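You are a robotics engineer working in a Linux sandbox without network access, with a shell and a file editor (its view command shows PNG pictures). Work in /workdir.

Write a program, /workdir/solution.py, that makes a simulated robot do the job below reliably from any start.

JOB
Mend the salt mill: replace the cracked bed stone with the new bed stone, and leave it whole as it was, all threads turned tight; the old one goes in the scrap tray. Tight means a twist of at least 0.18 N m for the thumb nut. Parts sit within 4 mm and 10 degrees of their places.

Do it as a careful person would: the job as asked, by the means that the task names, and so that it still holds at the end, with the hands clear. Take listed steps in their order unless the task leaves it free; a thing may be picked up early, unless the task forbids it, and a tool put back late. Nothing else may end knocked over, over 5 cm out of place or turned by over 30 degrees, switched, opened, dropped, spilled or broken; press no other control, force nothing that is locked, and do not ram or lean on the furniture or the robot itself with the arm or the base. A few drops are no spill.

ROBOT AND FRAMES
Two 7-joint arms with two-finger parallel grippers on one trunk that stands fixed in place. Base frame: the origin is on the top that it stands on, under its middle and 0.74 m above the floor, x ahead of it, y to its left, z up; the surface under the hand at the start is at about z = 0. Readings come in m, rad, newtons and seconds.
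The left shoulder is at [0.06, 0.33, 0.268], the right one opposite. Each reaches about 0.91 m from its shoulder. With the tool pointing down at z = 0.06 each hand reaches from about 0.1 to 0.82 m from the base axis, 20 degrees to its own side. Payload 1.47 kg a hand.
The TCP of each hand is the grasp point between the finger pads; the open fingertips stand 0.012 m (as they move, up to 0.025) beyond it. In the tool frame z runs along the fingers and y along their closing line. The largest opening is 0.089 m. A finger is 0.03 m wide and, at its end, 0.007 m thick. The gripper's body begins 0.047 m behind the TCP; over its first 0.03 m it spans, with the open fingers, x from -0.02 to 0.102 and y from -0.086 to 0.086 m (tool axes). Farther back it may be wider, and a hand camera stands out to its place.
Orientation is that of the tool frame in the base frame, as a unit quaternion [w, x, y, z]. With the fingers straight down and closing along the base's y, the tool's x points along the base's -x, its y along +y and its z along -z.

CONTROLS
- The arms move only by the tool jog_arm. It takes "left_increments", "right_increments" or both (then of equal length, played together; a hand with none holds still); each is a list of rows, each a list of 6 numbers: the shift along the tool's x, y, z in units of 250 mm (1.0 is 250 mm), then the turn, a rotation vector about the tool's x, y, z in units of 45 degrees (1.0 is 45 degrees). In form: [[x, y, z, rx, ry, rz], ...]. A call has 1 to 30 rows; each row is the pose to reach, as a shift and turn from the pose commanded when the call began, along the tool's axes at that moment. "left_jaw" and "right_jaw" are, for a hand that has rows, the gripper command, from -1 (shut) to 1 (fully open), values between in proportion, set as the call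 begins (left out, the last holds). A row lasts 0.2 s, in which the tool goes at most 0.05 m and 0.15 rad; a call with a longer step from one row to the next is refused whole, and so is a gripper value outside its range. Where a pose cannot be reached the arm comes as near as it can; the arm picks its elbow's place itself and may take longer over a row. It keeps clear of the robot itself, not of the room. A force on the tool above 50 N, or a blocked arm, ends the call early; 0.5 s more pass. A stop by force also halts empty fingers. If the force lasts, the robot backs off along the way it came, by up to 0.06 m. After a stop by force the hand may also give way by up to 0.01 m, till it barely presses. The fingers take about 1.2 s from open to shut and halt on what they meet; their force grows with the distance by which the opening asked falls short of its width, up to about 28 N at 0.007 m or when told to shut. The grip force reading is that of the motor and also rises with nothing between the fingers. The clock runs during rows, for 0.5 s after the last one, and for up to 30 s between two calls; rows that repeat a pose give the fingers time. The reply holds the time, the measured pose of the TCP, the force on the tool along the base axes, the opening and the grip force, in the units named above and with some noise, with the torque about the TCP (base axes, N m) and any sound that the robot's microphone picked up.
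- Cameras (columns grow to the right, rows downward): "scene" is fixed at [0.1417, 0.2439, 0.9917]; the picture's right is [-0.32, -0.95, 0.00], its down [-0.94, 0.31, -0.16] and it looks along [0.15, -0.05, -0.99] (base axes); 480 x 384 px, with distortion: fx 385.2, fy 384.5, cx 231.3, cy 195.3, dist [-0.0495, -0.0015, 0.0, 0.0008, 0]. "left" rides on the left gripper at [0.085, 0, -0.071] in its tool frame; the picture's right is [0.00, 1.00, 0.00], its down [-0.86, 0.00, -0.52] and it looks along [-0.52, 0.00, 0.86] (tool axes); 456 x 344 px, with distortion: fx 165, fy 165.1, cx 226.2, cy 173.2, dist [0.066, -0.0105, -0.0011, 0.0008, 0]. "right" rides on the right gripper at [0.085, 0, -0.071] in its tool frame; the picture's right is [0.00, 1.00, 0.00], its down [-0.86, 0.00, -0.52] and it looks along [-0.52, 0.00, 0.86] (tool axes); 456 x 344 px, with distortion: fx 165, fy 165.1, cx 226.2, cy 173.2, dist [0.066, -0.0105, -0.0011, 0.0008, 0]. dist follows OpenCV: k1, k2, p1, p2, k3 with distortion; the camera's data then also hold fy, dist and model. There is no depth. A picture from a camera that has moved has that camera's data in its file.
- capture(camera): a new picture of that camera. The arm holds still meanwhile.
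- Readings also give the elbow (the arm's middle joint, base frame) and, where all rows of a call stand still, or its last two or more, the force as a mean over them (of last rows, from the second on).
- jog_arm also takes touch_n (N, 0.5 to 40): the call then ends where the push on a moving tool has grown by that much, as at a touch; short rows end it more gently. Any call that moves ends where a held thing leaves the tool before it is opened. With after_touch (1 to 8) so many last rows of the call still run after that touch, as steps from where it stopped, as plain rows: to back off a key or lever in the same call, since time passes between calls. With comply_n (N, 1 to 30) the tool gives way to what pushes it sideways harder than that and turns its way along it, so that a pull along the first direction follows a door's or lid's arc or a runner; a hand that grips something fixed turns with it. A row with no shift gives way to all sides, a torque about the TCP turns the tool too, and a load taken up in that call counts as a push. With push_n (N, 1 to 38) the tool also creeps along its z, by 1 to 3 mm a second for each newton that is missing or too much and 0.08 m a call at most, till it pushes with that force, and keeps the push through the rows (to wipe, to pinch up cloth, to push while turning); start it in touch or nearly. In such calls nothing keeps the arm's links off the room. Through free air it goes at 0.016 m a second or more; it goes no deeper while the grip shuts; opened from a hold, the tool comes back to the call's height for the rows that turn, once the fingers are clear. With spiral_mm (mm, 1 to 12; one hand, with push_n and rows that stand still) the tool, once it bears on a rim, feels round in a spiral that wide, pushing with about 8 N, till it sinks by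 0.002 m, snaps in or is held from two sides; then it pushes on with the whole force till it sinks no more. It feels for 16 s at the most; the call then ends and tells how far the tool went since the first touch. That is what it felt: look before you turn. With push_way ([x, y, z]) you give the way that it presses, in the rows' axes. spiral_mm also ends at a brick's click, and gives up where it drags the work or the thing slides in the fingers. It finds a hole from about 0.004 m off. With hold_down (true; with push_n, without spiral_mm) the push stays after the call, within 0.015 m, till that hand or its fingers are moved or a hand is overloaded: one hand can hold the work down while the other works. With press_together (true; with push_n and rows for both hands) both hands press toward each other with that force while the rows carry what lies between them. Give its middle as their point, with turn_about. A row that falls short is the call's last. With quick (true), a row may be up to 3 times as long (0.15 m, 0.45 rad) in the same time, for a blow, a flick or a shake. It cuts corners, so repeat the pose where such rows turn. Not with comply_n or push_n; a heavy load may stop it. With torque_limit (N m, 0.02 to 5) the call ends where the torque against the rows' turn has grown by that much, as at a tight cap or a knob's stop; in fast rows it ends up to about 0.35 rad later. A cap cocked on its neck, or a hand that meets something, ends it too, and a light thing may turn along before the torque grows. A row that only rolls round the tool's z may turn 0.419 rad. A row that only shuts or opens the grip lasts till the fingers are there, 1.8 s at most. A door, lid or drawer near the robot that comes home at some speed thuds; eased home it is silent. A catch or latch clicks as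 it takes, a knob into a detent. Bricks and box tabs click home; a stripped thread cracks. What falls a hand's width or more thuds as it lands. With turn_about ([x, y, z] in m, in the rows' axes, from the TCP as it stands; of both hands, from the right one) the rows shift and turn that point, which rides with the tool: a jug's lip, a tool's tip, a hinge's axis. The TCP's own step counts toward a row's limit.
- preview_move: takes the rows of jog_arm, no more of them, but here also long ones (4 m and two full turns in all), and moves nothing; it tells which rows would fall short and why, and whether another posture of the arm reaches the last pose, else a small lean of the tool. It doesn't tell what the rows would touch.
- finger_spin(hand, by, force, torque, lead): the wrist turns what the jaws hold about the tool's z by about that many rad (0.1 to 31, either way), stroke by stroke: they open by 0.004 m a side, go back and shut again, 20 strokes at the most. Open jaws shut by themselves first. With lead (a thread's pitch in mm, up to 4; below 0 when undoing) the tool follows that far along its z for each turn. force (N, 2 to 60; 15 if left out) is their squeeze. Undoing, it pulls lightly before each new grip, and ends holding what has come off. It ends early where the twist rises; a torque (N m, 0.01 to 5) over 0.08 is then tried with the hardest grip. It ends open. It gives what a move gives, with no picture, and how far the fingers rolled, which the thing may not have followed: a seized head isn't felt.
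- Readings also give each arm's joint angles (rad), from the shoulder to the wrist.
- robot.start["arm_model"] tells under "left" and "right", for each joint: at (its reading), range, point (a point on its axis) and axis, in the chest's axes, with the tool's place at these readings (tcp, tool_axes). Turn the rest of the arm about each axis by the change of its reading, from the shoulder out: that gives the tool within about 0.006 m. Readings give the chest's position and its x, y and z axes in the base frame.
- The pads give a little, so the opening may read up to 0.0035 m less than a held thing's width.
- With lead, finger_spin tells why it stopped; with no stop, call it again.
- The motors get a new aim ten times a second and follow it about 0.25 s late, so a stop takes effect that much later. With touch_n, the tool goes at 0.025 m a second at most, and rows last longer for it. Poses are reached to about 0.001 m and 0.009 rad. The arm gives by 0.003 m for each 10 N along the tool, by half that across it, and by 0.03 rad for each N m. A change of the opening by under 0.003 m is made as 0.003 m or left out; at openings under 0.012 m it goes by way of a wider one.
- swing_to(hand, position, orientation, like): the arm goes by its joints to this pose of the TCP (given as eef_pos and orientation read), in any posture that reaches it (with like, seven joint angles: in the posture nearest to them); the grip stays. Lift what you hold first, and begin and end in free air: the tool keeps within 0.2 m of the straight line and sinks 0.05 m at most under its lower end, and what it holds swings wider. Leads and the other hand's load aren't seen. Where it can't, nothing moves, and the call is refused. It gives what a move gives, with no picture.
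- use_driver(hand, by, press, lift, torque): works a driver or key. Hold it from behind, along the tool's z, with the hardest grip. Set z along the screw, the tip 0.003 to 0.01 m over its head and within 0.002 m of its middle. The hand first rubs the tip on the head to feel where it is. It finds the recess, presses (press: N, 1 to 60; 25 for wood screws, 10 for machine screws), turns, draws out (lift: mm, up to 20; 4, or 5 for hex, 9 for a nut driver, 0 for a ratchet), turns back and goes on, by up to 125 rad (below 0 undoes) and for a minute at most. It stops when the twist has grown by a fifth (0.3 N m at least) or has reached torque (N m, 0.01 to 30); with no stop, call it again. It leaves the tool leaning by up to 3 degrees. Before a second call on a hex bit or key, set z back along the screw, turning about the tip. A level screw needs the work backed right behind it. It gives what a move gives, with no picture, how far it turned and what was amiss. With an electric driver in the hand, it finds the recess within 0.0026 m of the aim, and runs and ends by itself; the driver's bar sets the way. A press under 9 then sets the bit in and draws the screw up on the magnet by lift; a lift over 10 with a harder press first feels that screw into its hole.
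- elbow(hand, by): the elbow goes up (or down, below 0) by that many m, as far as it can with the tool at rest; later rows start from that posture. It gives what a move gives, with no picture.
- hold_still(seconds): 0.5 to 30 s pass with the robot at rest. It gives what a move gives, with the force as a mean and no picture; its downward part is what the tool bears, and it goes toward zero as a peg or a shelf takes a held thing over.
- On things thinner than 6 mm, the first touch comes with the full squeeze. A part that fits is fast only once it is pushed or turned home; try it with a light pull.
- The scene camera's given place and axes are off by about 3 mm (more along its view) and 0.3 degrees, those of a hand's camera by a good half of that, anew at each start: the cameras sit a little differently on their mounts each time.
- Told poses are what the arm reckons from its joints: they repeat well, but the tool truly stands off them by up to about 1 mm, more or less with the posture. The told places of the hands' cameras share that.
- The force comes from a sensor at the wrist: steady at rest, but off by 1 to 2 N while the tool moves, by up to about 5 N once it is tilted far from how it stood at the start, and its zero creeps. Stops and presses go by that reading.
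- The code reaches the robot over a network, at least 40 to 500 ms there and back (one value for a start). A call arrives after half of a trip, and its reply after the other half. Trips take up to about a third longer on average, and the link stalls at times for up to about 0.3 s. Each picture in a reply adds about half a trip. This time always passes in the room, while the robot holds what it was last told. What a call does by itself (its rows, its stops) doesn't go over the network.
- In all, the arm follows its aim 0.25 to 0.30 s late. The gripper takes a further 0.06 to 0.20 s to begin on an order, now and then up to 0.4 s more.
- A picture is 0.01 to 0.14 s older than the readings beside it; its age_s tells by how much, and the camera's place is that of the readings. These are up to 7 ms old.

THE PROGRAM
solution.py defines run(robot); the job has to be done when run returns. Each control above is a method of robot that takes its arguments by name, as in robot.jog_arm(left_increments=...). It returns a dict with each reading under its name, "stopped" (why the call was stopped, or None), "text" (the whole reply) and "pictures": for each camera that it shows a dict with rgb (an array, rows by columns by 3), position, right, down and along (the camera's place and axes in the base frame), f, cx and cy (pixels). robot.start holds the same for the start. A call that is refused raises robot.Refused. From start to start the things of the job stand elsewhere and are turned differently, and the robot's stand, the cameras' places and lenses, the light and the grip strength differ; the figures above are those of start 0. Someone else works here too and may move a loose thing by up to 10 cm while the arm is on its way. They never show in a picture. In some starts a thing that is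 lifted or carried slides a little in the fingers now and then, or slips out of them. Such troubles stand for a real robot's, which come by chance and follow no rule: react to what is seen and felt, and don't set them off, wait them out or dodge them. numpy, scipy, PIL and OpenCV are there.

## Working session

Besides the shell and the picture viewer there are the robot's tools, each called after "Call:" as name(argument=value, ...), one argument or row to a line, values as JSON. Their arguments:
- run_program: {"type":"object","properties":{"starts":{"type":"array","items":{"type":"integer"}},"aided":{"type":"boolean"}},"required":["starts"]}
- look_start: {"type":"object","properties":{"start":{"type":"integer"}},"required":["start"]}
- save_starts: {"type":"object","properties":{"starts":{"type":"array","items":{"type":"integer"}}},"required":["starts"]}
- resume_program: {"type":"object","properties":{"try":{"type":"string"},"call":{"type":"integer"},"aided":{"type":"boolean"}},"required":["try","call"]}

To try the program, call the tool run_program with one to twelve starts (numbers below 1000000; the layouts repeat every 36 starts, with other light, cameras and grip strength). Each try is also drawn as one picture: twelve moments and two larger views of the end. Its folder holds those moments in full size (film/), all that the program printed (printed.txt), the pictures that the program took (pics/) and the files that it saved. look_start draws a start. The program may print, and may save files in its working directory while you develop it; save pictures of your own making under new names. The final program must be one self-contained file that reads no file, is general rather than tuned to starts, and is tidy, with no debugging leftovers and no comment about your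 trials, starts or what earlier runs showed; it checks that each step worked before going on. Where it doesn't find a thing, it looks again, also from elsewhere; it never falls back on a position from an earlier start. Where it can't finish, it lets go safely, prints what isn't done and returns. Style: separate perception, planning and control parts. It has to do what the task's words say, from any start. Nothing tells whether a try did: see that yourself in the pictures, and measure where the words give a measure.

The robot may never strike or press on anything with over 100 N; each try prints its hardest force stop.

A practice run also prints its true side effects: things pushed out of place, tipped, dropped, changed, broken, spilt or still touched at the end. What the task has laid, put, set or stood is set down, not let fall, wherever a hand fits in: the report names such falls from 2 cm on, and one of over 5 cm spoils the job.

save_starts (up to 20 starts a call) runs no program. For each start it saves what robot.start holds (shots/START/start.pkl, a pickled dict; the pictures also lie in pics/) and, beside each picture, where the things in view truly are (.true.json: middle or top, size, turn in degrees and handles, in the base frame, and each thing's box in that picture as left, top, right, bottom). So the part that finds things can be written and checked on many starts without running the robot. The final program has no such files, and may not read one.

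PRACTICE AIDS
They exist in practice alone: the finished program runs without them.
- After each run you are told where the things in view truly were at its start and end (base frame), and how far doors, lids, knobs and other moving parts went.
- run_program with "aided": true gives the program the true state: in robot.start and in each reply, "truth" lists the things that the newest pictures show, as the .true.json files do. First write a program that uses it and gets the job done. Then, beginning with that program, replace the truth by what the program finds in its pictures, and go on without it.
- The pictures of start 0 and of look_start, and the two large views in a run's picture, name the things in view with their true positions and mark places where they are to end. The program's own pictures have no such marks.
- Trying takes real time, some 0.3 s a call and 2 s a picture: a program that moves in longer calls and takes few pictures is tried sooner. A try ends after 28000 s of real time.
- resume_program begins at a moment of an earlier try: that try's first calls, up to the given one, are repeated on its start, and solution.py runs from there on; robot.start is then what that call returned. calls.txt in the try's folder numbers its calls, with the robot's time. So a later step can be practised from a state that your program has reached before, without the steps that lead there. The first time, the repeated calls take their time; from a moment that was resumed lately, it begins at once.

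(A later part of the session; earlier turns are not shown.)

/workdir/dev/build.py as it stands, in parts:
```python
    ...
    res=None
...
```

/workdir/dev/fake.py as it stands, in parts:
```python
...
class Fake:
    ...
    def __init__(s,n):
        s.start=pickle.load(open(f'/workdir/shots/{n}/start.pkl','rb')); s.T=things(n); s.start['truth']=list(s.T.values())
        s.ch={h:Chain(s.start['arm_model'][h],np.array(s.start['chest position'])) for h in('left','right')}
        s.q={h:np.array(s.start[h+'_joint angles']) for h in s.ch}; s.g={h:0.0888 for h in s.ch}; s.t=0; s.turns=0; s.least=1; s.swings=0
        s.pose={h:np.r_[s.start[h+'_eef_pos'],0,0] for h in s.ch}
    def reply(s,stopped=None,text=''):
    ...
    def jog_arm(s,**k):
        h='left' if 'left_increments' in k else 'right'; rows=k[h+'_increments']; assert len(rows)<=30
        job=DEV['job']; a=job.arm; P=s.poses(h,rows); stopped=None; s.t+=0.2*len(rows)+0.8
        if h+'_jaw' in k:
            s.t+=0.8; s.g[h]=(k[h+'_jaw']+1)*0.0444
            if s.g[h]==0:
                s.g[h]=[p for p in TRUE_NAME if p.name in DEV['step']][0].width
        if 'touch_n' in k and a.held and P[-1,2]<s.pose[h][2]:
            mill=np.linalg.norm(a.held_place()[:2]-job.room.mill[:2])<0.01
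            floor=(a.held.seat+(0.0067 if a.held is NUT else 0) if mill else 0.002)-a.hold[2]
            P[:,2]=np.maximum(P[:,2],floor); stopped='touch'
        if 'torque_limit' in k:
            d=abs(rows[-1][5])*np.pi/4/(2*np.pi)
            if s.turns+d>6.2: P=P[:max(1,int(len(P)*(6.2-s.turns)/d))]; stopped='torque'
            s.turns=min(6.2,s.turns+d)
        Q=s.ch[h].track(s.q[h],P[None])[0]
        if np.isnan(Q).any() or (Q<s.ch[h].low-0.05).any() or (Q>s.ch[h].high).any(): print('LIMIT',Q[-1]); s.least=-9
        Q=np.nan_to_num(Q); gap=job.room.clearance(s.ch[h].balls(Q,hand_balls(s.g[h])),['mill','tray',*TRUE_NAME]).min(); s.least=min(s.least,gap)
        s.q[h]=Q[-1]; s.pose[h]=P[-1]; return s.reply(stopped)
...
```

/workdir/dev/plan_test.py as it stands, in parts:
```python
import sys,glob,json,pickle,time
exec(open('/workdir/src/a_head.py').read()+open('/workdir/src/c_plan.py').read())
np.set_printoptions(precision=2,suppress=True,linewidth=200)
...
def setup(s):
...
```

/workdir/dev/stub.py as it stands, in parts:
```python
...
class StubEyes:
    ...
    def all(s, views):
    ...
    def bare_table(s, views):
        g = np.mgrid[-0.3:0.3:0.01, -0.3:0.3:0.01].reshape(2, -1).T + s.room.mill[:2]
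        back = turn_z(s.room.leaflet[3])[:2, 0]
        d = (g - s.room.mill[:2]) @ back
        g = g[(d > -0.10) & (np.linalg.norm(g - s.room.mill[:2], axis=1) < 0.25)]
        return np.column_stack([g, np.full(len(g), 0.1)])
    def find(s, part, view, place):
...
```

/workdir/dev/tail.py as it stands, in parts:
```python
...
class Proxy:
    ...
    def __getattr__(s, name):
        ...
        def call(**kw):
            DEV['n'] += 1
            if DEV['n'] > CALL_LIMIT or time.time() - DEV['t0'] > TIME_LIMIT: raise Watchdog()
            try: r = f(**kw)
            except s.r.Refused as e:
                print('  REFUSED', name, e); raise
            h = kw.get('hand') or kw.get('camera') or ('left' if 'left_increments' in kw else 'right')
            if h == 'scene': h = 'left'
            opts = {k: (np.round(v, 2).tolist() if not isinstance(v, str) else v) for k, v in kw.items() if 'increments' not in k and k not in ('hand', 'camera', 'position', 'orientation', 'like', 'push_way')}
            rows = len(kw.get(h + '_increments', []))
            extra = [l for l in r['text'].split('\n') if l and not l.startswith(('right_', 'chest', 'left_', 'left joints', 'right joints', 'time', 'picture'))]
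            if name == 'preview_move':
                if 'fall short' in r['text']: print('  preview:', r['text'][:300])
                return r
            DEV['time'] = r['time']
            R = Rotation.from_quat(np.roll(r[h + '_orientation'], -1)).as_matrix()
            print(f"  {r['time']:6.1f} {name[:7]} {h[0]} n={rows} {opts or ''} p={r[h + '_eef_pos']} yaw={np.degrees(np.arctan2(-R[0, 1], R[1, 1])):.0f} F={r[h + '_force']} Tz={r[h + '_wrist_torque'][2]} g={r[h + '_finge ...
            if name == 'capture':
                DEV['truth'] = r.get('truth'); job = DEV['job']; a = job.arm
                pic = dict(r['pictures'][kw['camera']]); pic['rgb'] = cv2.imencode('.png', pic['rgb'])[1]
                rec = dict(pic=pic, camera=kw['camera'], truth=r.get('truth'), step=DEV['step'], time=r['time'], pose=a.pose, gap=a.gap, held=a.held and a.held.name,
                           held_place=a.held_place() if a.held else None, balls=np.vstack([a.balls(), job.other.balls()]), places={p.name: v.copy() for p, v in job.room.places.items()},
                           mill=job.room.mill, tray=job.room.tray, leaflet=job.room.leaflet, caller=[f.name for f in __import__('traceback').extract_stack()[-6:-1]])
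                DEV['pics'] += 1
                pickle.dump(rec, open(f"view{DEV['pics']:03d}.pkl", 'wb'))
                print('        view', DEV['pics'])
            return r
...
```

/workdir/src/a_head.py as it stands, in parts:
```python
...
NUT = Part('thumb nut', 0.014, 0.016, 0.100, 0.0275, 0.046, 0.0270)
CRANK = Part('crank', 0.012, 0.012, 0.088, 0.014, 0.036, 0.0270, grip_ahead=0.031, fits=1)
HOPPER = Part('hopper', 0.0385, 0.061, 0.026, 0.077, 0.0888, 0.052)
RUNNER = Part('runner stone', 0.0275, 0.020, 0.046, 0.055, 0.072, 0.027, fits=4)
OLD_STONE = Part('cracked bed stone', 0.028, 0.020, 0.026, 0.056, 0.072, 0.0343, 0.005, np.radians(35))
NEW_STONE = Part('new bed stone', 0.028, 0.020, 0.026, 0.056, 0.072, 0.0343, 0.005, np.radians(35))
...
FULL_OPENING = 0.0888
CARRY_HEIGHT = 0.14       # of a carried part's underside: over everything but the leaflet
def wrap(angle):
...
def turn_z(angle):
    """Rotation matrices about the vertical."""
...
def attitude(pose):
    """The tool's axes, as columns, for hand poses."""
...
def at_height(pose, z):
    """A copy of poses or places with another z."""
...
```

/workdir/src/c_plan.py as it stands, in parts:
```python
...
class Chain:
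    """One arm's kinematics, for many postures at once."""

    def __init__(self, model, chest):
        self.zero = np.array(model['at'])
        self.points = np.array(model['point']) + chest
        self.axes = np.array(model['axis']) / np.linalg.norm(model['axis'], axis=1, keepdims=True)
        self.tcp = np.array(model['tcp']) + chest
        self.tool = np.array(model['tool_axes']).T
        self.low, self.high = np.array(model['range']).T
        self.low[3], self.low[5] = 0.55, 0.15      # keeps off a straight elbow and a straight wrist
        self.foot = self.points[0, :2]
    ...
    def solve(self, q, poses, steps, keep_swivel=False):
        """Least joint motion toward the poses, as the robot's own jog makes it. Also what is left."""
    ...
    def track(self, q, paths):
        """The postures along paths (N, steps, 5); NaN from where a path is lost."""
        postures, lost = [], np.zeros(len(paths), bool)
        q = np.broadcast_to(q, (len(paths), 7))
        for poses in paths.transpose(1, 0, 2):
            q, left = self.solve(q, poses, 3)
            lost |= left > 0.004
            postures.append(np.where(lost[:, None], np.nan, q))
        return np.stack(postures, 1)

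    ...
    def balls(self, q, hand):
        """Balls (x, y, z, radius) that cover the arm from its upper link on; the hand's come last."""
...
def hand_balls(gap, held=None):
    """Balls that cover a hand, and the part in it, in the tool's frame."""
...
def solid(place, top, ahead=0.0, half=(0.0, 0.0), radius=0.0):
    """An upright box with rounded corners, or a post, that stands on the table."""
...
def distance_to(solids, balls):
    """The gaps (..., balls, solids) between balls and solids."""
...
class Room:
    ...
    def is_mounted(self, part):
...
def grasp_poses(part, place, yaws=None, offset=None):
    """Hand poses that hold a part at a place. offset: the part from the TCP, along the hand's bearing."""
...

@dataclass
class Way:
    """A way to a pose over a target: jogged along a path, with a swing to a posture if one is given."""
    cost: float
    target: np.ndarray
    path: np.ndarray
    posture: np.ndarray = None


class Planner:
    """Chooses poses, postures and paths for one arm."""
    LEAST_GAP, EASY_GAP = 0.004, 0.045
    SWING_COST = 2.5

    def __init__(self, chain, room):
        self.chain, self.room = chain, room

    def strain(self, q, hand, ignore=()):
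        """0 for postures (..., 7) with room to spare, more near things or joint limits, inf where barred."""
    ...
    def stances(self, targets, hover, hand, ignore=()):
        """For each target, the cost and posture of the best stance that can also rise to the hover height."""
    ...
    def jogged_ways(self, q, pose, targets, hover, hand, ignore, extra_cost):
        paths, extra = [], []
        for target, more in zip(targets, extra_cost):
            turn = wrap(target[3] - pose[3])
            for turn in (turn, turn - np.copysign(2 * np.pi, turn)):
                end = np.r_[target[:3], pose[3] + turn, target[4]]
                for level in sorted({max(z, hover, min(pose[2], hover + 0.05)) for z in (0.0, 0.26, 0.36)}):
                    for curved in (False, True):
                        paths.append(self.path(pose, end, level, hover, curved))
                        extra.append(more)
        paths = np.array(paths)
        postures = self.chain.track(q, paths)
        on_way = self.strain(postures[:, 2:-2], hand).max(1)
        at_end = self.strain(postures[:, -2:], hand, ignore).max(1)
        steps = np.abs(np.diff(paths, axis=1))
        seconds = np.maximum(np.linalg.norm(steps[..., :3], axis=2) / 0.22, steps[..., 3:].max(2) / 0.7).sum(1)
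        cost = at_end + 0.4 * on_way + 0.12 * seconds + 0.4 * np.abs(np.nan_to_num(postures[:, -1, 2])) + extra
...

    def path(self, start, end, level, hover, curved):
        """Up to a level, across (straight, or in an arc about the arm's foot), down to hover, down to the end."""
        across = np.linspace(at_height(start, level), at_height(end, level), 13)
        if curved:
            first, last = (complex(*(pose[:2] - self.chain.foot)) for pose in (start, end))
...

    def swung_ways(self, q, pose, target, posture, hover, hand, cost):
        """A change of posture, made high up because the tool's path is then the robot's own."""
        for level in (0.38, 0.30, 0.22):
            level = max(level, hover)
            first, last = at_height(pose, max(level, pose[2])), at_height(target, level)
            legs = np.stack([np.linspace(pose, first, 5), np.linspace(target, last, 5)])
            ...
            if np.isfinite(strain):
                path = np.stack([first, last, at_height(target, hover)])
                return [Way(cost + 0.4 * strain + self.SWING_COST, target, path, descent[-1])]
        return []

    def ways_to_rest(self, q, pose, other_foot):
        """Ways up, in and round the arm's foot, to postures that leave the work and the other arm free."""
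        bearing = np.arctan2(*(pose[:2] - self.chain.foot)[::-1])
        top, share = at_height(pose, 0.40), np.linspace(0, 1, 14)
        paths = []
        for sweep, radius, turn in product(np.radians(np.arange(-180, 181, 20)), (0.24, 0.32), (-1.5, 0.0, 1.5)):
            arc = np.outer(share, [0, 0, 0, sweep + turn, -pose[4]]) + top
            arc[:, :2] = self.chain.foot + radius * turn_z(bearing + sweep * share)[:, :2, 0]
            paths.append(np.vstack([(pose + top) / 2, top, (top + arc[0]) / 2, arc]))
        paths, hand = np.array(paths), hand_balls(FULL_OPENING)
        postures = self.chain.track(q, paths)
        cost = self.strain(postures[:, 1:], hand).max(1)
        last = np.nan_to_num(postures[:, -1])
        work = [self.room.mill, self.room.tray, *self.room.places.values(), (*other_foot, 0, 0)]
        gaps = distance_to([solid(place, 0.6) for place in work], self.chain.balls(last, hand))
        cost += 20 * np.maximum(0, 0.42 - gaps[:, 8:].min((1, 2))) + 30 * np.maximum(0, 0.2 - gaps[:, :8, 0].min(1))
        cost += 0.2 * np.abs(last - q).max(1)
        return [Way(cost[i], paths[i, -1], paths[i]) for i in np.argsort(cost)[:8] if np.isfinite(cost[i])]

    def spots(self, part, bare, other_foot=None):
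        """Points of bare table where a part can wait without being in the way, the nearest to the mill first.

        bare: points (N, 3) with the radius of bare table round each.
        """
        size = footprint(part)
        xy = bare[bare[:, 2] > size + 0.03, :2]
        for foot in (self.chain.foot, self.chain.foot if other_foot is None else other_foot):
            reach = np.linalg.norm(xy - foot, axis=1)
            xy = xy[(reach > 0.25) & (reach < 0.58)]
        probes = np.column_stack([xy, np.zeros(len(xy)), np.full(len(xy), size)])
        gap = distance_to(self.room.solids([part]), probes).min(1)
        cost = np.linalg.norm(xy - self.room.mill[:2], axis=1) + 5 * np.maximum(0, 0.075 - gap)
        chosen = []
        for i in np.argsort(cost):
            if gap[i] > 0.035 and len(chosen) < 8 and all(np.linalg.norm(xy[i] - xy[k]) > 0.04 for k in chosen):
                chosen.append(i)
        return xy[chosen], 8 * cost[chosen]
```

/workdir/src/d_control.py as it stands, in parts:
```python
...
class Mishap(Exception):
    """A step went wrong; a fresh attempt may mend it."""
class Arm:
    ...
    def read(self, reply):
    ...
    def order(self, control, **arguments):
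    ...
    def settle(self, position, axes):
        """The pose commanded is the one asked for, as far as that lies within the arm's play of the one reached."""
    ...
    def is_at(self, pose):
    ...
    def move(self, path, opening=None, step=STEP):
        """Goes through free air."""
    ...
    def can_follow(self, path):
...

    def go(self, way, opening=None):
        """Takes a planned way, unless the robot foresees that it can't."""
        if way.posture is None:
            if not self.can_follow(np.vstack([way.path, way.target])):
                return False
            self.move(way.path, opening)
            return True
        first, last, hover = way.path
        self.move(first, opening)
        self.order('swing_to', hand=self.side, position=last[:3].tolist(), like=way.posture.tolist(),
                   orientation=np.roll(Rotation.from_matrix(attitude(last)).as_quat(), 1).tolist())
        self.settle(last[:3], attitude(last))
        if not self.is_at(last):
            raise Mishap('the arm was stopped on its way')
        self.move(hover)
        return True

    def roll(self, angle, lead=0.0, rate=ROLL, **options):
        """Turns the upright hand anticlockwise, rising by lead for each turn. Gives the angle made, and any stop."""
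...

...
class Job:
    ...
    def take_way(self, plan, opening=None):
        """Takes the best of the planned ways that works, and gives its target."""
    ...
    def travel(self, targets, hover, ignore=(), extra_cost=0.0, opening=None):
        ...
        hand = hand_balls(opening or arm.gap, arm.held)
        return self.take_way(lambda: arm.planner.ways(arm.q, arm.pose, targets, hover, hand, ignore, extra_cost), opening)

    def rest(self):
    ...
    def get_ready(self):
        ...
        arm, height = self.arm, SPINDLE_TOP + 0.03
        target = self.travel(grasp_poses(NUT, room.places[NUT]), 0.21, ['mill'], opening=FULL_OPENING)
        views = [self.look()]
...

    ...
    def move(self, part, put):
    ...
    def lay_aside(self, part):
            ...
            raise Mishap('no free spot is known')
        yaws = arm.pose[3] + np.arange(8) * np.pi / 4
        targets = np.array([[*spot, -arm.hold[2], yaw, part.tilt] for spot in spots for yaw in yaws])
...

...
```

```bash
cd /workdir; python3 - <<'EOF'
p='/workdir/dev/stub.py'; s=open(p).read()
old=s[s.index("        g = np.mgrid"):s.index("        return np.column_stack([g, np.full")]
new='''        g = np.mgrid[-0.4:0.4:0.01, -0.4:0.4:0.01].reshape(2, -1).T + s.room.mill[:2]
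        R = turn_z(s.room.leaflet[3] - wrap(4 * (s.room.leaflet[3] - s.room.mill[3])) / 4)[:2, :2]
        d = (g - s.room.mill[:2]) @ R; e = (g - s.room.leaflet[:2]) @ R
        g = g[(d[:, 0] > -0.16) & (d[:, 0] < 0.25) & (np.abs(e[:, 1]) < 0.42) & (np.linalg.norm(d, axis=1) < 0.38)]
'''
s=s.replace(old,new); open(p,'w').write(s)
p='/workdir/src/c_plan.py'; s=open(p).read()
s=s.replace("(reach > 0.25) & (reach < 0.58)","(reach > 0.25) & (reach < 0.66)")
open(p,'w').write(s)
EOF
cat > dev/t.py <<'EOF'
exec(open('/workdir/dev/plan_test.py').read().split("if __name__")[0])
for s in (3,4):
    d,ch,room=setup(s)
    h,o='left','right'
    hb=hand_balls(FULL_OPENING)
    room.resting_arm=ch[o].balls(np.array([d[o+'_joint angles']]),hb)[0]
    P=Planner(ch[h],room); q=np.array(d[h+'_joint angles']); pose=np.r_[d[h+'_eef_pos'],0,0]
    for w in P.ways_to_rest(q,pose,ch[o].foot)[:8]:
        Q=ch[h].track(q,w.path[None])[0,-1]
        B=ch[h].balls(Q[None],hb)[0]; keep=room.resting_arm; room.resting_arm=B
        Pr=Planner(ch[o],room); out=[]
        for p in(NUT,CRANK,HOPPER,RUNNER,OLD_STONE):
            c,_=Pr.stances(grasp_poses(p,room.places[p]),CARRY_HEIGHT+p.grip_up,hand_balls(p.opening),['mill']); out.append(f'{c.min():4.1f}/{np.isfinite(c).sum():2d}')
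        c,_=Pr.stances(grasp_poses(NUT,room.places[NUT]),0.21,hb,['mill']); out.append(f'{c.min():4.1f}/{np.isfinite(c).sum():2d}')
        room.resting_arm=keep
        print(round(w.cost,2),w.target,Q,*out, distance_to([solid(room.mill,0.6)],B)[:10,0])
EOF
python3 dev/t.py
```

```text
3.78 [-0.24  0.43  0.4   0.94  0.  ] [-1.42 -0.91 -0.73  1.96 -0.59  1.89  1.96]  3.2/ 2  2.5/ 1  inf/ 0  3.4/ 2  0.5/ 8  inf/ 0 [0.08 0.08 0.15 0.19 0.26 0.29 0.34 0.4  0.47 0.47]
3.86 [-0.19  0.53  0.4   0.59  0.  ] [-1.24 -0.8  -0.7   1.98 -0.5   1.81  1.85]  inf/ 0  2.1/ 1  inf/ 0  inf/ 0  0.5/ 8  inf/ 0 [0.08 0.09 0.17 0.2  0.27 0.29 0.34 0.4  0.47 0.46]
3.89 [-0.11  0.6   0.4   0.25  0.  ] [-1.07 -0.71 -0.64  1.99 -0.4   1.74  1.73]  inf/ 0  2.3/ 1  3.3/ 1  3.3/ 1  0.5/ 8  3.5/ 1 [0.08 0.1  0.18 0.21 0.26 0.28 0.32 0.38 0.45 0.45]
4.38 [-0.    0.64  0.4  -0.1   0.  ] [-0.92 -0.63 -0.54  2.   -0.31  1.7   1.63]  3.2/ 1  2.4/ 1  3.2/ 1  3.1/ 2  0.5/ 8  3.2/ 2 [0.08 0.11 0.18 0.2  0.24 0.26 0.3  0.35 0.42 0.41]
4.39 [-0.16  0.24  0.4  -3.14  0.  ] [ 0.94 -1.35  0.5   2.05  0.67  2.28  1.55]  0.0/24  0.0/ 1  0.0/24  0.0/24  0.0/11  0.0/24 [0.17 0.24 0.3  0.38 0.43 0.4  0.37 0.35 0.36 0.35]
5.07 [ 0.11  0.65  0.4  -0.45  0.  ] [-0.77 -0.57 -0.43  2.01 -0.23  1.66  1.53]  3.0/ 4  2.2/ 1  2.9/ 4  2.8/ 4  0.4/ 8  3.0/ 4 [0.08 0.12 0.19 0.2  0.22 0.23 0.26 0.31 0.37 0.37]
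5.3 [-0.26  0.32  0.4   1.29  0.  ] [-1.62 -1.01 -0.74  1.94 -0.67  1.98  2.06]  inf/ 0  inf/ 0  inf/ 0  inf/ 0  0.7/ 7  inf/ 0 [0.09 0.07 0.13 0.17 0.25 0.28 0.33 0.39 0.46 0.46]
5.31 [-0.07  0.53  0.4   0.25  0.  ] [-0.94 -1.02 -0.51  2.13 -0.46  1.93  1.99]  3.2/ 1  2.4/ 1  3.2/ 1  3.2/ 2  0.5/ 8  3.2/ 2 [0.08 0.12 0.22 0.27 0.3  0.29 0.3  0.32 0.37 0.37]
4.27 [-0.26  0.28  0.4   0.25  0.  ] [-1.94 -0.88 -0.72  1.96 -0.56  1.87  0.76]  inf/ 0  inf/ 0  inf/ 0  inf/ 0  1.2/ 2  inf/ 0 [0.06 0.07 0.14 0.18 0.25 0.28 0.33 0.39 0.45 0.45]
4.35 [-0.25  0.39  0.4  -0.1   0.  ] [-1.76 -0.78 -0.69  1.98 -0.47  1.79  0.64]  inf/ 0  inf/ 0  inf/ 0  inf/ 0  0.9/ 2  inf/ 0 [0.06 0.08 0.15 0.19 0.25 0.28 0.32 0.38 0.45 0.45]
4.53 [-0.21  0.5   0.4  -0.45  0.  ] [-1.59 -0.69 -0.62  1.99 -0.38  1.73  0.53]  inf/ 0  inf/ 0  inf/ 0  inf/ 0  0.9/ 2  inf/ 0 [0.06 0.09 0.16 0.19 0.24 0.26 0.3  0.36 0.43 0.43]
4.6 [-0.25  0.39  0.4   1.4   0.  ] [-2.1  -0.63 -0.54  2.   -0.31  1.69  1.95]  inf/ 0  inf/ 0  inf/ 0  inf/ 0  0.7/ 4  inf/ 0 [0.07 0.06 0.1  0.12 0.18 0.23 0.3  0.37 0.45 0.45]
4.73 [-0.21  0.5   0.4   1.05  0.  ] [-1.94 -0.57 -0.43  2.01 -0.23  1.66  1.85]  inf/ 0  inf/ 0  inf/ 0  inf/ 0  0.6/ 3  inf/ 0 [0.06 0.06 0.12 0.13 0.18 0.22 0.28 0.35 0.43 0.43]
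4.76 [-0.26  0.28  0.4   1.75  0.  ] [-2.27 -0.7  -0.63  1.99 -0.39  1.74  2.05]  inf/ 0  inf/ 0  inf/ 0  inf/ 0  0.8/ 4  inf/ 0 [0.08 0.05 0.09 0.11 0.18 0.23 0.3  0.38 0.45 0.45]
5.12 [-0.14  0.58  0.4  -0.8   0.  ] [-1.45 -0.61 -0.52  2.   -0.29  1.68  0.43]  inf/ 0  inf/ 0  inf/ 0  inf/ 0  0.7/ 3  inf/ 0 [0.06 0.1  0.17 0.19 0.22 0.24 0.27 0.33 0.4  0.39]
5.26 [-0.22  0.18  0.4   2.09  0.  ] [-2.45 -0.78 -0.69  1.98 -0.48  1.79  2.15]  inf/ 0  inf/ 0  inf/ 0  inf/ 0  1.3/ 1  inf/ 0 [0.08 0.04 0.07 0.09 0.17 0.22 0.29 0.37 0.44 0.44]
```

```bash
cd /workdir; python3 - <<'EOF'
p='/workdir/src/c_plan.py'; s=open(p).read()
old=s[s.index("    def ways_to_rest"):s.index("    def spots(")]
new='''    def ways_to_rest(self, q, pose, other_foot):
        """Ways up, in and round the arm's foot, to postures that leave the work and the other arm free."""
        bearing = np.arctan2(*(pose[:2] - self.chain.foot)[::-1])
        top, share = at_height(pose, 0.40), np.linspace(0, 1, 14)
        paths = []
        for sweep, radius, turn in product(np.radians(np.arange(-160, 161, 20)), (0.25, 0.42), (-1.5, 0.0, 1.5)):
            arc = np.outer(share, [0, 0, 0, sweep + turn, -pose[4]]) + top
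            arc[:, :2] = self.chain.foot + radius * turn_z(bearing + sweep * share)[:, :2, 0]
            paths.append(np.vstack([(pose + top) / 2, top, (top + arc[0]) / 2, arc]))
        paths, hand = np.array(paths), hand_balls(FULL_OPENING)
        postures = self.chain.track(q, paths)
        on_way = self.strain(postures[:, 1:], hand).max(1) + 0.5 * np.abs(postures[:, -1] - q).max(1)
        free = np.isfinite(on_way)
        paths, reached, on_way = paths[free], postures[free, -1], on_way[free]
        work = [solid(place, 0.6) for place in
                (self.room.mill, self.room.tray, *self.room.places.values(), (*other_foot, 0, 0))]
        ways = []
        for swivel in (0.0, 1.2, -1.2, 2.2, -2.2) if len(paths) else ():     # turns the shoulder's housing aside
            last, left = self.chain.solve(reached + swivel * np.array([-1, 0, 1, 0, 0, 0, 0]), paths[:, -1], 12, True)
            gaps = distance_to(work, self.chain.balls(last, hand))
            cost = on_way + self.strain(np.linspace(reached, last, 6), hand).max(0) + np.where(left < 0.002, 0, np.inf)
            cost += 20 * np.maximum(0, 0.4 - gaps[:, 8:].min((1, 2))) + 60 * np.maximum(0, 0.16 - gaps[:, :8, 0].min(1))
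            ways += [Way(cost[i] + 1.5 * bool(swivel), paths[i, -1], paths[i], (paths[i, -1], last[i]) if swivel else None)
                     for i in np.argsort(cost)[:4] if np.isfinite(cost[i])]
        return sorted(ways, key=lambda way: way.cost)

'''
s=s.replace(old,new)
old=s[s.index("@dataclass\nclass Way"):s.index("class Planner")]
new='''@dataclass
class Way:
    """A way to a pose over a target: jogged along a path, and then, if need be, swung to a pose and a posture."""
    cost: float
    target: np.ndarray
    path: np.ndarray
    swing: tuple = None


'''
s=s.replace(old,new)
s=s.replace('''                path = np.stack([first, last, at_height(target, hover)])
                return [Way(cost + 0.4 * strain + self.SWING_COST, target, path, descent[-1])]''','''                return [Way(cost + 0.4 * strain + self.SWING_COST, target, first[None], (last, descent[-1]))]''')
open(p,'w').write(s)
p='/workdir/src/d_control.py'; s=open(p).read()
old=s[s.index("    def go(self"):s.index("    def roll(")]
new='''    def go(self, way, opening=None):
        """Takes a planned way, unless the robot foresees that it can't."""
        if not self.can_follow(way.path if way.swing else np.vstack([way.path, way.target])):
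            return False
        self.move(way.path, opening)
        if way.swing:
            pose, posture = way.swing
            self.order('swing_to', hand=self.side, position=pose[:3].tolist(), like=posture.tolist(),
                       orientation=np.roll(Rotation.from_matrix(attitude(pose)).as_quat(), 1).tolist())
            self.settle(pose[:3], attitude(pose))
            if not self.is_at(pose):
                raise Mishap('the arm was stopped on its way')
        return True

'''
s=s.replace(old,new)
s=s.replace('''        return self.take_way(lambda: arm.planner.ways(arm.q, arm.pose, targets, hover, hand, ignore, extra_cost), opening)
''','''        target = self.take_way(lambda: arm.planner.ways(arm.q, arm.pose, targets, hover, hand, ignore, extra_cost), opening)
        if not arm.is_at(at_height(target, hover)):
            arm.move(at_height(target, hover))
        return target
''')
open(p,'w').write(s)
EOF
python3 dev/t.py | cut -c1-200 | awk 'NR%8<4'; sed -i "s/print('LIMIT',Q\[-1\])/print('LIMIT',s.q[h],Q)/" dev/fake.py; python3 dev/build.py stub; cat > dev/fakeall.sh <<'EOF'
(timeout 550 python3 dev/fake.py $(seq 0 17) > /tmp/f1.txt &  timeout 550 python3 dev/fake.py $(seq 18 35) > /tmp/f2.txt; wait); cat /tmp/f1.txt /tmp/f2.txt | cut -c1-200
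EOF
bash dev/fakeall.sh
```

```text
4.75 [ 0.37  0.61  0.4  -1.15  0.  ] [-0.72 -0.17  0.    1.73  0.    1.58  1.27]  2.8/ 7  2.1/ 1  2.7/ 4  2.7/ 7  0.3/ 8  2.8/ 5 [0.08 0.1  0.15 0.12 0.12 0.14 0.19 0.26 0.34 0.33]
5.2 [ 0.45  0.48  0.4  -1.5   0.  ] [-0.57 -0.17  0.17  1.73  0.03  1.58  1.24]  2.2/18  1.8/ 1  2.2/10  2.1/18  0.2/ 8  2.2/ 8 [0.09 0.11 0.15 0.11 0.09 0.08 0.12 0.19 0.27 0.26]
5.33 [-0.27  0.59  0.4   0.59  0.  ] [-1.47 -0.28 -0.83  1.72 -0.2   1.6   1.45]  3.1/ 3  1.7/ 1  3.0/ 3  3.0/ 4  0.5/ 9  3.1/ 2 [0.08 0.08 0.12 0.15 0.24 0.31 0.4  0.48 0.56 0.56]
5.72 [-0.02  0.74  0.4  -0.1   0.  ] [-1.19 -0.2  -0.51  1.73 -0.1   1.59  1.35]  inf/ 0  2.2/ 1  inf/ 0  inf/ 0  0.5/ 8  inf/ 0 [0.08 0.09 0.13 0.14 0.21 0.28 0.35 0.43 0.51 0.51]
4.22 [ 0.21  0.72  0.4  -0.35  0.  ] [-1.34 -0.17  0.12  1.73  0.02  1.58  1.57]  inf/ 0  inf/ 0  inf/ 0  inf/ 0  0.6/ 3  inf/ 0 [0.07 0.08 0.13 0.09 0.1  0.12 0.18 0.25 0.33 0.32]
5.9 [-0.35  0.41  0.4   1.4   0.  ] [-2.11 -0.23 -0.71  1.73 -0.15  1.59  1.73]  inf/ 0  inf/ 0  inf/ 0  inf/ 0  0.6/ 4  inf/ 0 [0.07 0.07 0.1  0.12 0.21 0.29 0.38 0.46 0.55 0.55]
5.98 [-0.3   0.55  0.4   1.05  0.  ] [-1.96 -0.2  -0.55  1.73 -0.11  1.59  1.69]  inf/ 0  inf/ 0  inf/ 0  inf/ 0  0.6/ 3  inf/ 0 [0.06 0.07 0.11 0.12 0.21 0.28 0.36 0.44 0.53 0.52]
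6.61 [-0.2   0.66  0.4   0.7   0.  ] [-1.81 -0.18 -0.38  1.73 -0.07  1.58  1.65]  inf/ 0  inf/ 0  inf/ 0  inf/ 0  0.7/ 2  inf/ 0 [0.06 0.07 0.12 0.12 0.19 0.25 0.33 0.41 0.49 0.49]
0 left least gap 0.040 swings 1 cpu 5 ['DONE at 480.8 s, real 5 s, cpu 5 s, calls 255']
1 left least gap 0.020 swings 0 cpu 2 ['Mishap: no clear way was found.', 'Mishap: no clear way was found.', 'Mishap: no clear way was found.', 'Mishap: no clear way was found.', 'Mishap: no clear way
2 left least gap -9.000 swings 0 cpu 3 ['LIMIT [-0.6329 -0.4776  2.0421  2.4744 -0.171   0.7419  2.1837] [[-0.4954 -0.3712  1.8871  2.4677 -0.2605  0.8482  2.2106]', 'Mishap: no clear way was found.',
3 right least gap 0.024 swings 2 cpu 5 ['DONE at 491.1 s, real 5 s, cpu 15 s, calls 255']
4 right least gap 0.194 swings 1 cpu 3 ['Mishap: no clear way was found.', 'Mishap: no clear way was found.', 'Mishap: no clear way was found.', 'Mishap: no clear way was found.', 'Mishap: no clear wa
5 right least gap 0.047 swings 0 cpu 2 ['Mishap: no clear way was found.', 'Mishap: no clear way was found.', 'Mishap: no clear way was found.', 'Mishap: no clear way was found.', 'Mishap: no clear wa
6 left least gap 0.064 swings 0 cpu 5 ['DONE at 469.1 s, real 5 s, cpu 25 s, calls 253']
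7 right least gap 0.005 swings 1 cpu 5 ['DONE at 493.7 s, real 5 s, cpu 30 s, calls 256']
8 right least gap 0.016 swings 1 cpu 5 ['DONE at 480.3 s, real 5 s, cpu 34 s, calls 254']
9 left least gap -9.000 swings 0 cpu 3 ['LIMIT [ 0.3771  0.5466  1.0251  2.2835 -1.1023  1.2479  2.7505] [[ 0.3016  0.4439  1.1149  2.2916 -1.0064  1.2574  2.6682]', 'Mishap: no clear way was found.',
10 left least gap 0.010 swings 0 cpu 5 ['DONE at 478.7 s, real 5 s, cpu 43 s, calls 254']
11 left least gap 0.018 swings 2 cpu 5 ['DONE at 508.8 s, real 5 s, cpu 48 s, calls 259']
12 right least gap 0.032 swings 1 cpu 5 ['DONE at 479.7 s, real 5 s, cpu 52 s, calls 253']
13 right least gap 0.006 swings 0 cpu 1 ['Mishap: there is no room to turn the nut.', 'Mishap: there is no room to turn the nut.', 'Mishap: there is no room to turn the nut.', 'Mishap: there is no roo
14 right least gap 0.002 swings 0 cpu 4 ['DONE at 472.3 s, real 4 s, cpu 58 s, calls 252']
15 left least gap 0.061 swings 0 cpu 4 ['DONE at 468.1 s, real 4 s, cpu 62 s, calls 257']
16 left least gap 0.032 swings 0 cpu 5 ['DONE at 484.1 s, real 5 s, cpu 67 s, calls 254']
17 right least gap 0.007 swings 0 cpu 2 ['Mishap: no clear way was found.', 'Mishap: no clear way was found.', 'Mishap: no clear way was found.', 'Mishap: no clear way was found.', 'Mishap: no clear w
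18 left least gap 0.047 swings 0 cpu 5 ['DONE at 469.3 s, real 5 s, cpu 5 s, calls 252']
19 left least gap 0.046 swings 2 cpu 5 ['DONE at 459.9 s, real 5 s, cpu 10 s, calls 251']
20 right least gap 0.016 swings 1 cpu 5 ['DONE at 493.0 s, real 5 s, cpu 14 s, calls 255']
21 left least gap 0.072 swings 0 cpu 5 ['DONE at 457.7 s, real 5 s, cpu 19 s, calls 247']
22 right least gap 0.040 swings 0 cpu 5 ['DONE at 474.5 s, real 5 s, cpu 24 s, calls 253']
23 left least gap 0.020 swings 0 cpu 2 ['Mishap: no free spot is known.', 'Mishap: no free spot is known.', 'Mishap: no free spot is known.', 'Mishap: no free spot is known.', 'Mishap: no free spot is
24 left least gap 0.032 swings 0 cpu 5 ['DONE at 472.5 s, real 5 s, cpu 30 s, calls 252']
25 left least gap 0.036 swings 0 cpu 5 ['DONE at 486.3 s, real 5 s, cpu 35 s, calls 254']
26 right least gap 0.192 swings 1 cpu 3 ['Mishap: no clear way was found.', 'Mishap: no clear way was found.', 'Mishap: no clear way was found.', 'Mishap: no clear way was found.', 'Mishap: no clear w
27 right least gap 0.022 swings 0 cpu 2 ['Mishap: no clear way was found.', 'Mishap: no clear way was found.', 'Mishap: no clear way was found.', 'Mishap: no clear way was found.', 'Mishap: no clear w
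28 right least gap 0.023 swings 0 cpu 2 ['Mishap: no clear way was found.', 'Mishap: no clear way was found.', 'Mishap: no clear way was found.', 'Mishap: no clear way was found.', 'Mishap: no clear w
29 right least gap 0.026 swings 2 cpu 5 ['DONE at 479.6 s, real 5 s, cpu 47 s, calls 255']
30 right least gap 0.036 swings 1 cpu 3 ['Mishap: no clear way was found.', 'Mishap: no clear way was found.', 'Mishap: no clear way was found.', 'Mishap: no clear way was found.', 'Mishap: no clear w
31 left least gap 0.019 swings 0 cpu 2 ['Mishap: no clear way was found.', 'Mishap: no clear way was found.', 'Mishap: no clear way was found.', 'Mishap: no clear way was found.', 'Mishap: no clear wa
32 right least gap 0.025 swings 1 cpu 5 ['DONE at 477.6 s, real 5 s, cpu 57 s, calls 253']
33 left least gap 0.026 swings 0 cpu 5 ['DONE at 472.9 s, real 5 s, cpu 61 s, calls 253']
34 left least gap 0.037 swings 0 cpu 5 ['DONE at 472.1 s, real 5 s, cpu 66 s, calls 252']
35 left least gap 0.047 swings 0 cpu 3 ['Mishap: no clear way was found.', 'Mishap: no clear way was found.', 'Mishap: no clear way was found.', 'Mishap: no clear way was found.', 'Mishap: no clear wa
```

```bash
cd /workdir; sed -i "s/q7={r\[h + '_joint angles'\]\[6\]:.1f}/q={np.round(r[h + '_joint angles'], 1).tolist()}/" dev/tail.py; python3 dev/build.py stub; for s in 2 9; do python3 dev/fake.py $s | cut -c1-190 | grep -v "view\|true" | grep -B4 -A5 -m1 LIMIT; done;  for s in 1 4 5 13 17 23 27 30 31 35; do echo "---- $s"; python3 dev/fake.py $s | cut -c1-190 | grep -v "view\|true" > /tmp/o.txt; grep "== step" /tmp/o.txt | tail -1; grep -B2 -m1 Mishap /tmp/o.txt; done
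```

```text
   210.6 capture l n=0  p=[0.221, 0.013, 0.1749] yaw=-143 F=0 Tz=0 g=0.056 q=[0.1, -0.4, 1.3, 2.4, -0.2, 1.1, 2.1]
   211.8 jog_arm l n=2  p=[0.221, 0.013, 0.1049] yaw=-143 F=0 Tz=0 g=0.056 q=[-0.3, -0.3, 1.7, 2.4, -0.3, 1.0, 2.2]
   215.6 jog_arm l n=15 {'touch_n': 3.0} p=[0.221, 0.013, 0.0369] yaw=-143 F=0 Tz=0 g=0.056 q=[-0.6, -0.5, 2.0, 2.5, -0.2, 0.7, 2.2] touch
   217.4 jog_arm l n=1 {'left_jaw': 0.62} p=[0.221, 0.013, 0.0369] yaw=-143 F=0 Tz=0 g=0.072 q=[-0.6, -0.5, 2.0, 2.5, -0.2, 0.7, 2.2]
LIMIT [-0.6329 -0.4776  2.0421  2.4744 -0.171   0.7419  2.1837] [[-0.4954 -0.3712  1.8871  2.4677 -0.2605  0.8482  2.2106]
 [-0.304  -0.2501  1.6883  2.4457 -0.3673  0.97    2.2554]
 [    nan     nan     nan     nan     nan     nan     nan]
 [    nan     nan     nan     nan     nan     nan     nan]]
   219.0 jog_arm l n=4  p=[0.221, 0.013, 0.1749] yaw=-143 F=0 Tz=0 g=0.072 q=[0.0, 0.0, 0.0, 0.0, 0.0, 0.0, 0.0]
   219.5 capture l n=0  p=[0.221, 0.013, 0.1749] yaw=-143 F=0 Tz=0 g=0.072 q=[0.0, 0.0, 0.0, 0.0, 0.0, 0.0, 0.0]
   209.8 capture l n=0  p=[0.2429, -0.0188, 0.1749] yaw=-146 F=0 Tz=0 g=0.056 q=[0.1, -0.1, 1.3, 2.3, -0.6, 1.2, 2.2]
   211.0 jog_arm l n=2  p=[0.2429, -0.0188, 0.1049] yaw=-146 F=0 Tz=0 g=0.056 q=[0.2, 0.3, 1.2, 2.3, -0.9, 1.3, 2.6]
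   214.8 jog_arm l n=15 {'touch_n': 3.0} p=[0.2429, -0.0188, 0.0369] yaw=-146 F=0 Tz=0 g=0.056 q=[0.4, 0.5, 1.0, 2.3, -1.1, 1.2, 2.8] touch
   216.6 jog_arm l n=1 {'left_jaw': 0.62} p=[0.2429, -0.0188, 0.0369] yaw=-146 F=0 Tz=0 g=0.072 q=[0.4, 0.5, 1.0, 2.3, -1.1, 1.2, 2.8]
LIMIT [ 0.3771  0.5466  1.0251  2.2835 -1.1023  1.2479  2.7505] [[ 0.3016  0.4439  1.1149  2.2916 -1.0064  1.2574  2.6682]
 [ 0.2113  0.3352  1.2131  2.2898 -0.9036  1.264   2.5751]
 [ 0.0894  0.2064  1.331   2.2794 -0.7832  1.2615  2.4612]
 [    nan     nan     nan     nan     nan     nan     nan]]
   218.2 jog_arm l n=4  p=[0.2429, -0.0188, 0.1749] yaw=-146 F=0 Tz=0 g=0.072 q=[0.0, 0.0, 0.0, 0.0, 0.0, 0.0, 0.0]
   218.7 capture l n=0  p=[0.2429, -0.0188, 0.1749] yaw=-146 F=0 Tz=0 g=0.072 q=[0.0, 0.0, 0.0, 0.0, 0.0, 0.0, 0.0]
---- 1
== step 4 take the hopper off at 153.7 s, real 2 s, cpu 2 s, calls 80
   163.8 jog_arm l n=1 {'left_jaw': -1.0} p=[0.1103, -0.1005, 0.0786] yaw=150 F=0 Tz=0 g=0.077 q=[1.4, 0.1, 0.1, 2.4, -0.0, 0.6, 0.9]
   166.6 jog_arm l n=10  p=[0.1106, -0.101, 0.1926] yaw=150 F=0 Tz=0 g=0.077 q=[1.3, -0.1, 0.1, 2.2, 0.0, 1.0, 0.9]
Mishap: no clear way was found.
---- 4
== step 1 measure the mill at 0.0 s, real 0 s, cpu 0 s, calls 0
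     2.3 jog_arm l n=6  p=[0.2122, 0.7214, 0.4] yaw=-20 F=0 Tz=0 g=0.0888 q=[-1.3, -0.2, 0.1, 1.7, 0.0, 1.6, 1.6]
     4.9 swing_t l n=0  p=[0.2122, 0.7214, 0.4] yaw=-20 F=0 Tz=0 g=0.0888 q=[0.3, -0.5, -1.1, 1.7, -0.5, 1.7, 2.0]
Mishap: no clear way was found.
---- 5
== step 4 take the hopper off at 143.5 s, real 2 s, cpu 2 s, calls 75
   153.4 jog_arm r n=1 {'right_jaw': -1.0} p=[0.3396, 0.2496, 0.0786] yaw=-165 F=0 Tz=0 g=0.077 q=[1.0, 0.8, 0.2, 1.4, -0.1, 1.0, 0.9]
   156.2 jog_arm r n=10  p=[0.3392, 0.2492, 0.1926] yaw=-165 F=0 Tz=0 g=0.077 q=[1.0, 0.6, 0.2, 1.2, -0.1, 1.3, 0.9]
Mishap: no clear way was found.
---- 13
== step 2 take the thumb nut off at 16.3 s, real 1 s, cpu 1 s, calls 14
    19.4 jog_arm r n=1  p=[0.2895, 0.2999, 0.157] yaw=45 F=0 Tz=0 g=0.046 q=[1.1, 0.8, 0.2, 1.1, -0.2, 1.3, -2.6]
    21.6 jog_arm r n=7 {'touch_n': 5.0} p=[0.2895, 0.2999, 0.127] yaw=45 F=0 Tz=0 g=0.046 q=[1.1, 0.8, 0.2, 1.1, -0.2, 1.2, -2.6]
Mishap: there is no room to turn the nut.
---- 17
== step 4 take the hopper off at 147.7 s, real 2 s, cpu 2 s, calls 75
   159.4 jog_arm r n=1 {'right_jaw': -1.0} p=[0.29, 0.25, 0.0786] yaw=150 F=0 Tz=0 g=0.077 q=[0.7, 0.8, 0.7, 1.5, -0.6, 1.1, 2.0]
   162.2 jog_arm r n=10  p=[0.29, 0.25, 0.1926] yaw=150 F=0 Tz=0 g=0.077 q=[0.7, 0.7, 0.8, 1.4, -0.5, 1.3, 2.0]
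Mishap: no clear way was found.
---- 23
== step 3 take the crank off at 124.4 s, real 1 s, cpu 2 s, calls 62
   138.7 jog_arm l n=1 {'left_jaw': -1.0} p=[0.1562, 0.0417, 0.1156] yaw=-45 F=0 Tz=0 g=0.014 q=[1.2, -0.4, 0.1, 2.8, 0.0, 0.8, -2.7]
   140.5 jog_arm l n=5  p=[0.1565, 0.0413, 0.1676] yaw=-45 F=0 Tz=0 g=0.014 q=[1.2, -0.5, 0.1, 2.7, 0.0, 1.0, -2.7]
Mishap: no free spot is known.
---- 27
== step 3 take the crank off at 126.2 s, real 1 s, cpu 2 s, calls 67
   134.9 jog_arm r n=1 {'right_jaw': -1.0} p=[0.1562, 0.0417, 0.1155] yaw=-45 F=0 Tz=0 g=0.014 q=[1.2, -0.1, 0.1, 2.5, 0.0, 0.7, -1.0]
   136.7 jog_arm r n=5  p=[0.1565, 0.0413, 0.1676] yaw=-45 F=0 Tz=0 g=0.014 q=[1.2, -0.2, 0.1, 2.4, 0.0, 0.9, -1.1]
Mishap: no clear way was found.
---- 30
== step 7 fit the new bed stone at 219.5 s, real 2 s, cpu 3 s, calls 117
   219.5 capture r n=0  p=[0.1767, 0.0785, 0.1749] yaw=18 F=0 Tz=0 g=0.072 q=[1.3, 0.3, -0.3, 1.9, 0.5, 1.5, -2.6]
== step 7 fit the new bed stone at 219.5 s, real 2 s, cpu 3 s, calls 117
Mishap: no clear way was found.
---- 31
== step 3 take the crank off at 130.2 s, real 1 s, cpu 2 s, calls 67
   141.1 jog_arm l n=1 {'left_jaw': -1.0} p=[0.11, -0.069, 0.1156] yaw=90 F=0 Tz=0 g=0.014 q=[0.9, -0.1, 0.5, 2.5, 0.0, 0.7, -0.2]
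   142.9 jog_arm l n=5  p=[0.11, -0.069, 0.1676] yaw=90 F=0 Tz=0 g=0.014 q=[0.9, -0.2, 0.5, 2.4, 0.1, 0.9, -0.2]
Mishap: no clear way was found.
---- 35
== step 7 fit the new bed stone at 217.7 s, real 3 s, cpu 3 s, calls 115
   217.7 capture l n=0  p=[0.2837, 0.0672, 0.1749] yaw=57 F=0 Tz=0 g=0.072 q=[0.3, -0.3, 0.2, 2.6, 0.8, 1.1, -2.1]
== step 7 fit the new bed stone at 217.7 s, real 3 s, cpu 3 s, calls 115
Mishap: no clear way was found.
```

```bash
cd /workdir; python3 - <<'EOF'
p='/workdir/src/c_plan.py'; s=open(p).read()
s=s.replace('''    """One arm's kinematics, for many postures at once."""
''','''    """One arm's kinematics, for many postures at once."""
    LOCKED_SHOULDER = 0.55     # an upright upper arm, swivelled by a right angle, cannot follow a jog
''')
s=s.replace("            lost |= left > 0.004\n","            lost |= (left > 0.004) | (np.hypot(np.sin(q[:, 1]), np.cos(q[:, 2])) < self.LOCKED_SHOULDER)\n")
s=s.replace('''                for level in sorted({max(z, hover, min(pose[2], hover + 0.05)) for z in (0.0, 0.26, 0.36)}):
                    for curved in (False, True):
                        paths.append(self.path(pose, end, level, hover, curved))
                        extra.append(more)
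''','''                for levels, curved in product(((pose[2], hover), (0.26, 0.26), (0.36, 0.36), (0.30, hover)), (False, True)):
                    paths.append(self.path(pose, end, np.maximum(levels, hover), hover, curved))
                    extra.append(more)
''')
s=s.replace('''    def path(self, start, end, level, hover, curved):
        """Up to a level, across (straight, or in an arc about the arm's foot), down to hover, down to the end."""
        across = np.linspace(at_height(start, level), at_height(end, level), 13)''','''    def path(self, start, end, levels, hover, curved):
        """Up, across between two levels (straight, or in an arc about the arm's foot), down to hover, and to the end."""
        across = np.linspace(at_height(start, levels[0]), at_height(end, levels[1]), 13)''')
s=s.replace("for level in (0.38, 0.30, 0.22):","for level in (0.38, 0.30, 0.24, 0.20):")
s=s.replace("first, last = at_height(pose, max(level, pose[2])), at_height(target, level)","first, last = at_height(pose, max(level, pose[2])), at_height(target, level)")
old=s[s.index("        cost = np.linalg.norm(xy - self.room.mill"):]
new='''        cost = np.linalg.norm(xy - self.room.mill[:2], axis=1) + 5 * np.maximum(0, 0.075 - gap)
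        if NEW_STONE in self.room.places and not self.room.is_mounted(NEW_STONE):       # a leaning hand needs room
            cost += 3 * np.maximum(0, 0.13 + size - np.linalg.norm(xy - self.room.places[NEW_STONE][:2], axis=1))
        chosen = []
        for i in np.argsort(cost):
            if gap[i] > 0.03 and len(chosen) < 24 and np.all(np.linalg.norm(xy[i] - xy[chosen], axis=1) > 0.045):
                chosen.append(i)
        return xy[chosen], 8 * cost[chosen]


'''
s=s.replace(old,new)
open(p,'w').write(s)
p='/workdir/src/d_control.py'; s=open(p).read()
s=s.replace("room.places[NUT]), 0.21, ['mill']","room.places[NUT]), 0.185, ['mill']")
s=s.replace("yaws = arm.pose[3] + np.arange(8) * np.pi / 4","yaws = arm.pose[3] + np.arange(6) * np.pi / 3")
open(p,'w').write(s)
p='/workdir/dev/stub.py'; s=open(p).read()
s=s.replace("d[:, 0] > -0.16","d[:, 0] > -0.22")
open(p,'w').write(s)
p='/workdir/dev/fake.py'; s=open(p).read()
s=s.replace("        s.pose={h:","        for c in s.ch.values(): c.LOCKED_SHOULDER=0.4\n        s.pose={h:")
open(p,'w').write(s)
EOF
python3 dev/build.py stub; bash dev/fakeall.sh
```

```text
0 left least gap 0.040 swings 0 cpu 5 ['DONE at 466.5 s, real 5 s, cpu 5 s, calls 249']
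1 left least gap 0.020 swings 0 cpu 5 ['DONE at 477.5 s, real 5 s, cpu 10 s, calls 257']
2 left least gap 0.046 swings 2 cpu 5 ['DONE at 462.8 s, real 5 s, cpu 15 s, calls 251']
3 right least gap 0.004 swings 2 cpu 5 ['DONE at 498.9 s, real 5 s, cpu 20 s, calls 257']
4 right least gap 0.194 swings 1 cpu 3 ['Mishap: no clear way was found.', 'Mishap: no clear way was found.', 'Mishap: no clear way was found.', 'Mishap: no clear way was found.', 'Mishap: no clear wa
5 right least gap 0.047 swings 0 cpu 2 ['Mishap: no clear way was found.', 'Mishap: no clear way was found.', 'Mishap: no clear way was found.', 'Mishap: no clear way was found.', 'Mishap: no clear wa
6 left least gap 0.064 swings 1 cpu 5 ['Mishap: no clear way was found.', 'Mishap: no clear way was found.', 'Mishap: no clear way was found.', 'Mishap: no clear way was found.', 'Mishap: no clear way
7 right least gap 0.017 swings 0 cpu 5 ['DONE at 480.3 s, real 5 s, cpu 35 s, calls 254']
8 right least gap 0.005 swings 0 cpu 5 ['DONE at 478.9 s, real 5 s, cpu 39 s, calls 252']
9 left least gap 0.036 swings 1 cpu 6 ['Mishap: no clear way was found.', 'Mishap: no clear way was found.', 'Mishap: no clear way was found.', 'Mishap: no clear way was found.', 'Mishap: no clear way
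10 left least gap 0.010 swings 0 cpu 5 ['DONE at 467.7 s, real 5 s, cpu 50 s, calls 252']
11 left least gap 0.011 swings 1 cpu 6 ['Mishap: no clear way was found.', 'Mishap: no clear way was found.', 'Mishap: no clear way was found.', 'Mishap: no clear way was found.', 'Mishap: no clear wa
12 right least gap 0.032 swings 1 cpu 5 ['DONE at 477.3 s, real 5 s, cpu 60 s, calls 253']
13 right least gap 0.006 swings 0 cpu 1 ['Mishap: there is no room to turn the nut.', 'Mishap: there is no room to turn the nut.', 'Mishap: there is no room to turn the nut.', 'Mishap: there is no roo
14 right least gap 0.020 swings 0 cpu 4 ['Mishap: no clear way was found.', 'Mishap: no clear way was found.', 'Mishap: no clear way was found.', 'Mishap: no clear way was found.', 'Mishap: no clear w
15 left least gap 0.042 swings 0 cpu 5 ['DONE at 465.1 s, real 5 s, cpu 70 s, calls 247']
16 left least gap 0.031 swings 1 cpu 5 ['DONE at 465.8 s, real 5 s, cpu 75 s, calls 249']
17 right least gap 0.008 swings 0 cpu 5 ['DONE at 477.3 s, real 5 s, cpu 79 s, calls 252']
18 left least gap 0.056 swings 2 cpu 5 ['DONE at 462.4 s, real 5 s, cpu 6 s, calls 251']
19 left least gap 0.046 swings 2 cpu 5 ['DONE at 460.4 s, real 5 s, cpu 11 s, calls 251']
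20 right least gap 0.043 swings 0 cpu 4 ['Mishap: no clear way was found.', 'Mishap: no clear way was found.', 'Mishap: no clear way was found.', 'Mishap: no clear way was found.', 'Mishap: no clear w
21 left least gap 0.049 swings 0 cpu 5 ['DONE at 455.9 s, real 5 s, cpu 20 s, calls 247']
22 right least gap 0.029 swings 0 cpu 5 ['DONE at 477.7 s, real 5 s, cpu 25 s, calls 252']
23 left least gap -0.007 swings 1 cpu 5 ['DONE at 532.9 s, real 5 s, cpu 30 s, calls 258']
24 left least gap 0.038 swings 0 cpu 5 ['DONE at 471.7 s, real 5 s, cpu 34 s, calls 252']
25 left least gap 0.030 swings 0 cpu 5 ['DONE at 463.3 s, real 5 s, cpu 39 s, calls 247']
26 right least gap 0.192 swings 1 cpu 3 ['Mishap: no clear way was found.', 'Mishap: no clear way was found.', 'Mishap: no clear way was found.', 'Mishap: no clear way was found.', 'Mishap: no clear w
27 right least gap -0.013 swings 0 cpu 3 ['Mishap: no clear way was found.', 'Mishap: no clear way was found.', 'Mishap: no clear way was found.', 'Mishap: no clear way was found.', 'Mishap: no clear 
28 right least gap 0.012 swings 2 cpu 5 ['DONE at 485.6 s, real 5 s, cpu 50 s, calls 261']
29 right least gap 0.026 swings 1 cpu 5 ['DONE at 469.7 s, real 5 s, cpu 54 s, calls 253']
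30 right least gap 0.028 swings 0 cpu 3 ['Mishap: no clear way was found.', 'Mishap: no clear way was found.', 'Mishap: no clear way was found.', 'Mishap: no clear way was found.', 'Mishap: no clear w
31 left least gap 0.019 swings 0 cpu 5 ['DONE at 475.5 s, real 5 s, cpu 62 s, calls 257']
32 right least gap 0.021 swings 2 cpu 5 ['DONE at 469.4 s, real 5 s, cpu 66 s, calls 250']
33 left least gap 0.026 swings 0 cpu 5 ['DONE at 475.1 s, real 5 s, cpu 71 s, calls 252']
34 left least gap 0.024 swings 0 cpu 5 ['DONE at 462.1 s, real 5 s, cpu 76 s, calls 248']
35 left least gap 0.057 swings 0 cpu 4 ['Mishap: no clear way was found.', 'Mishap: no clear way was found.', 'Mishap: no clear way was found.', 'Mishap: no clear way was found.', 'Mishap: no clear wa
```

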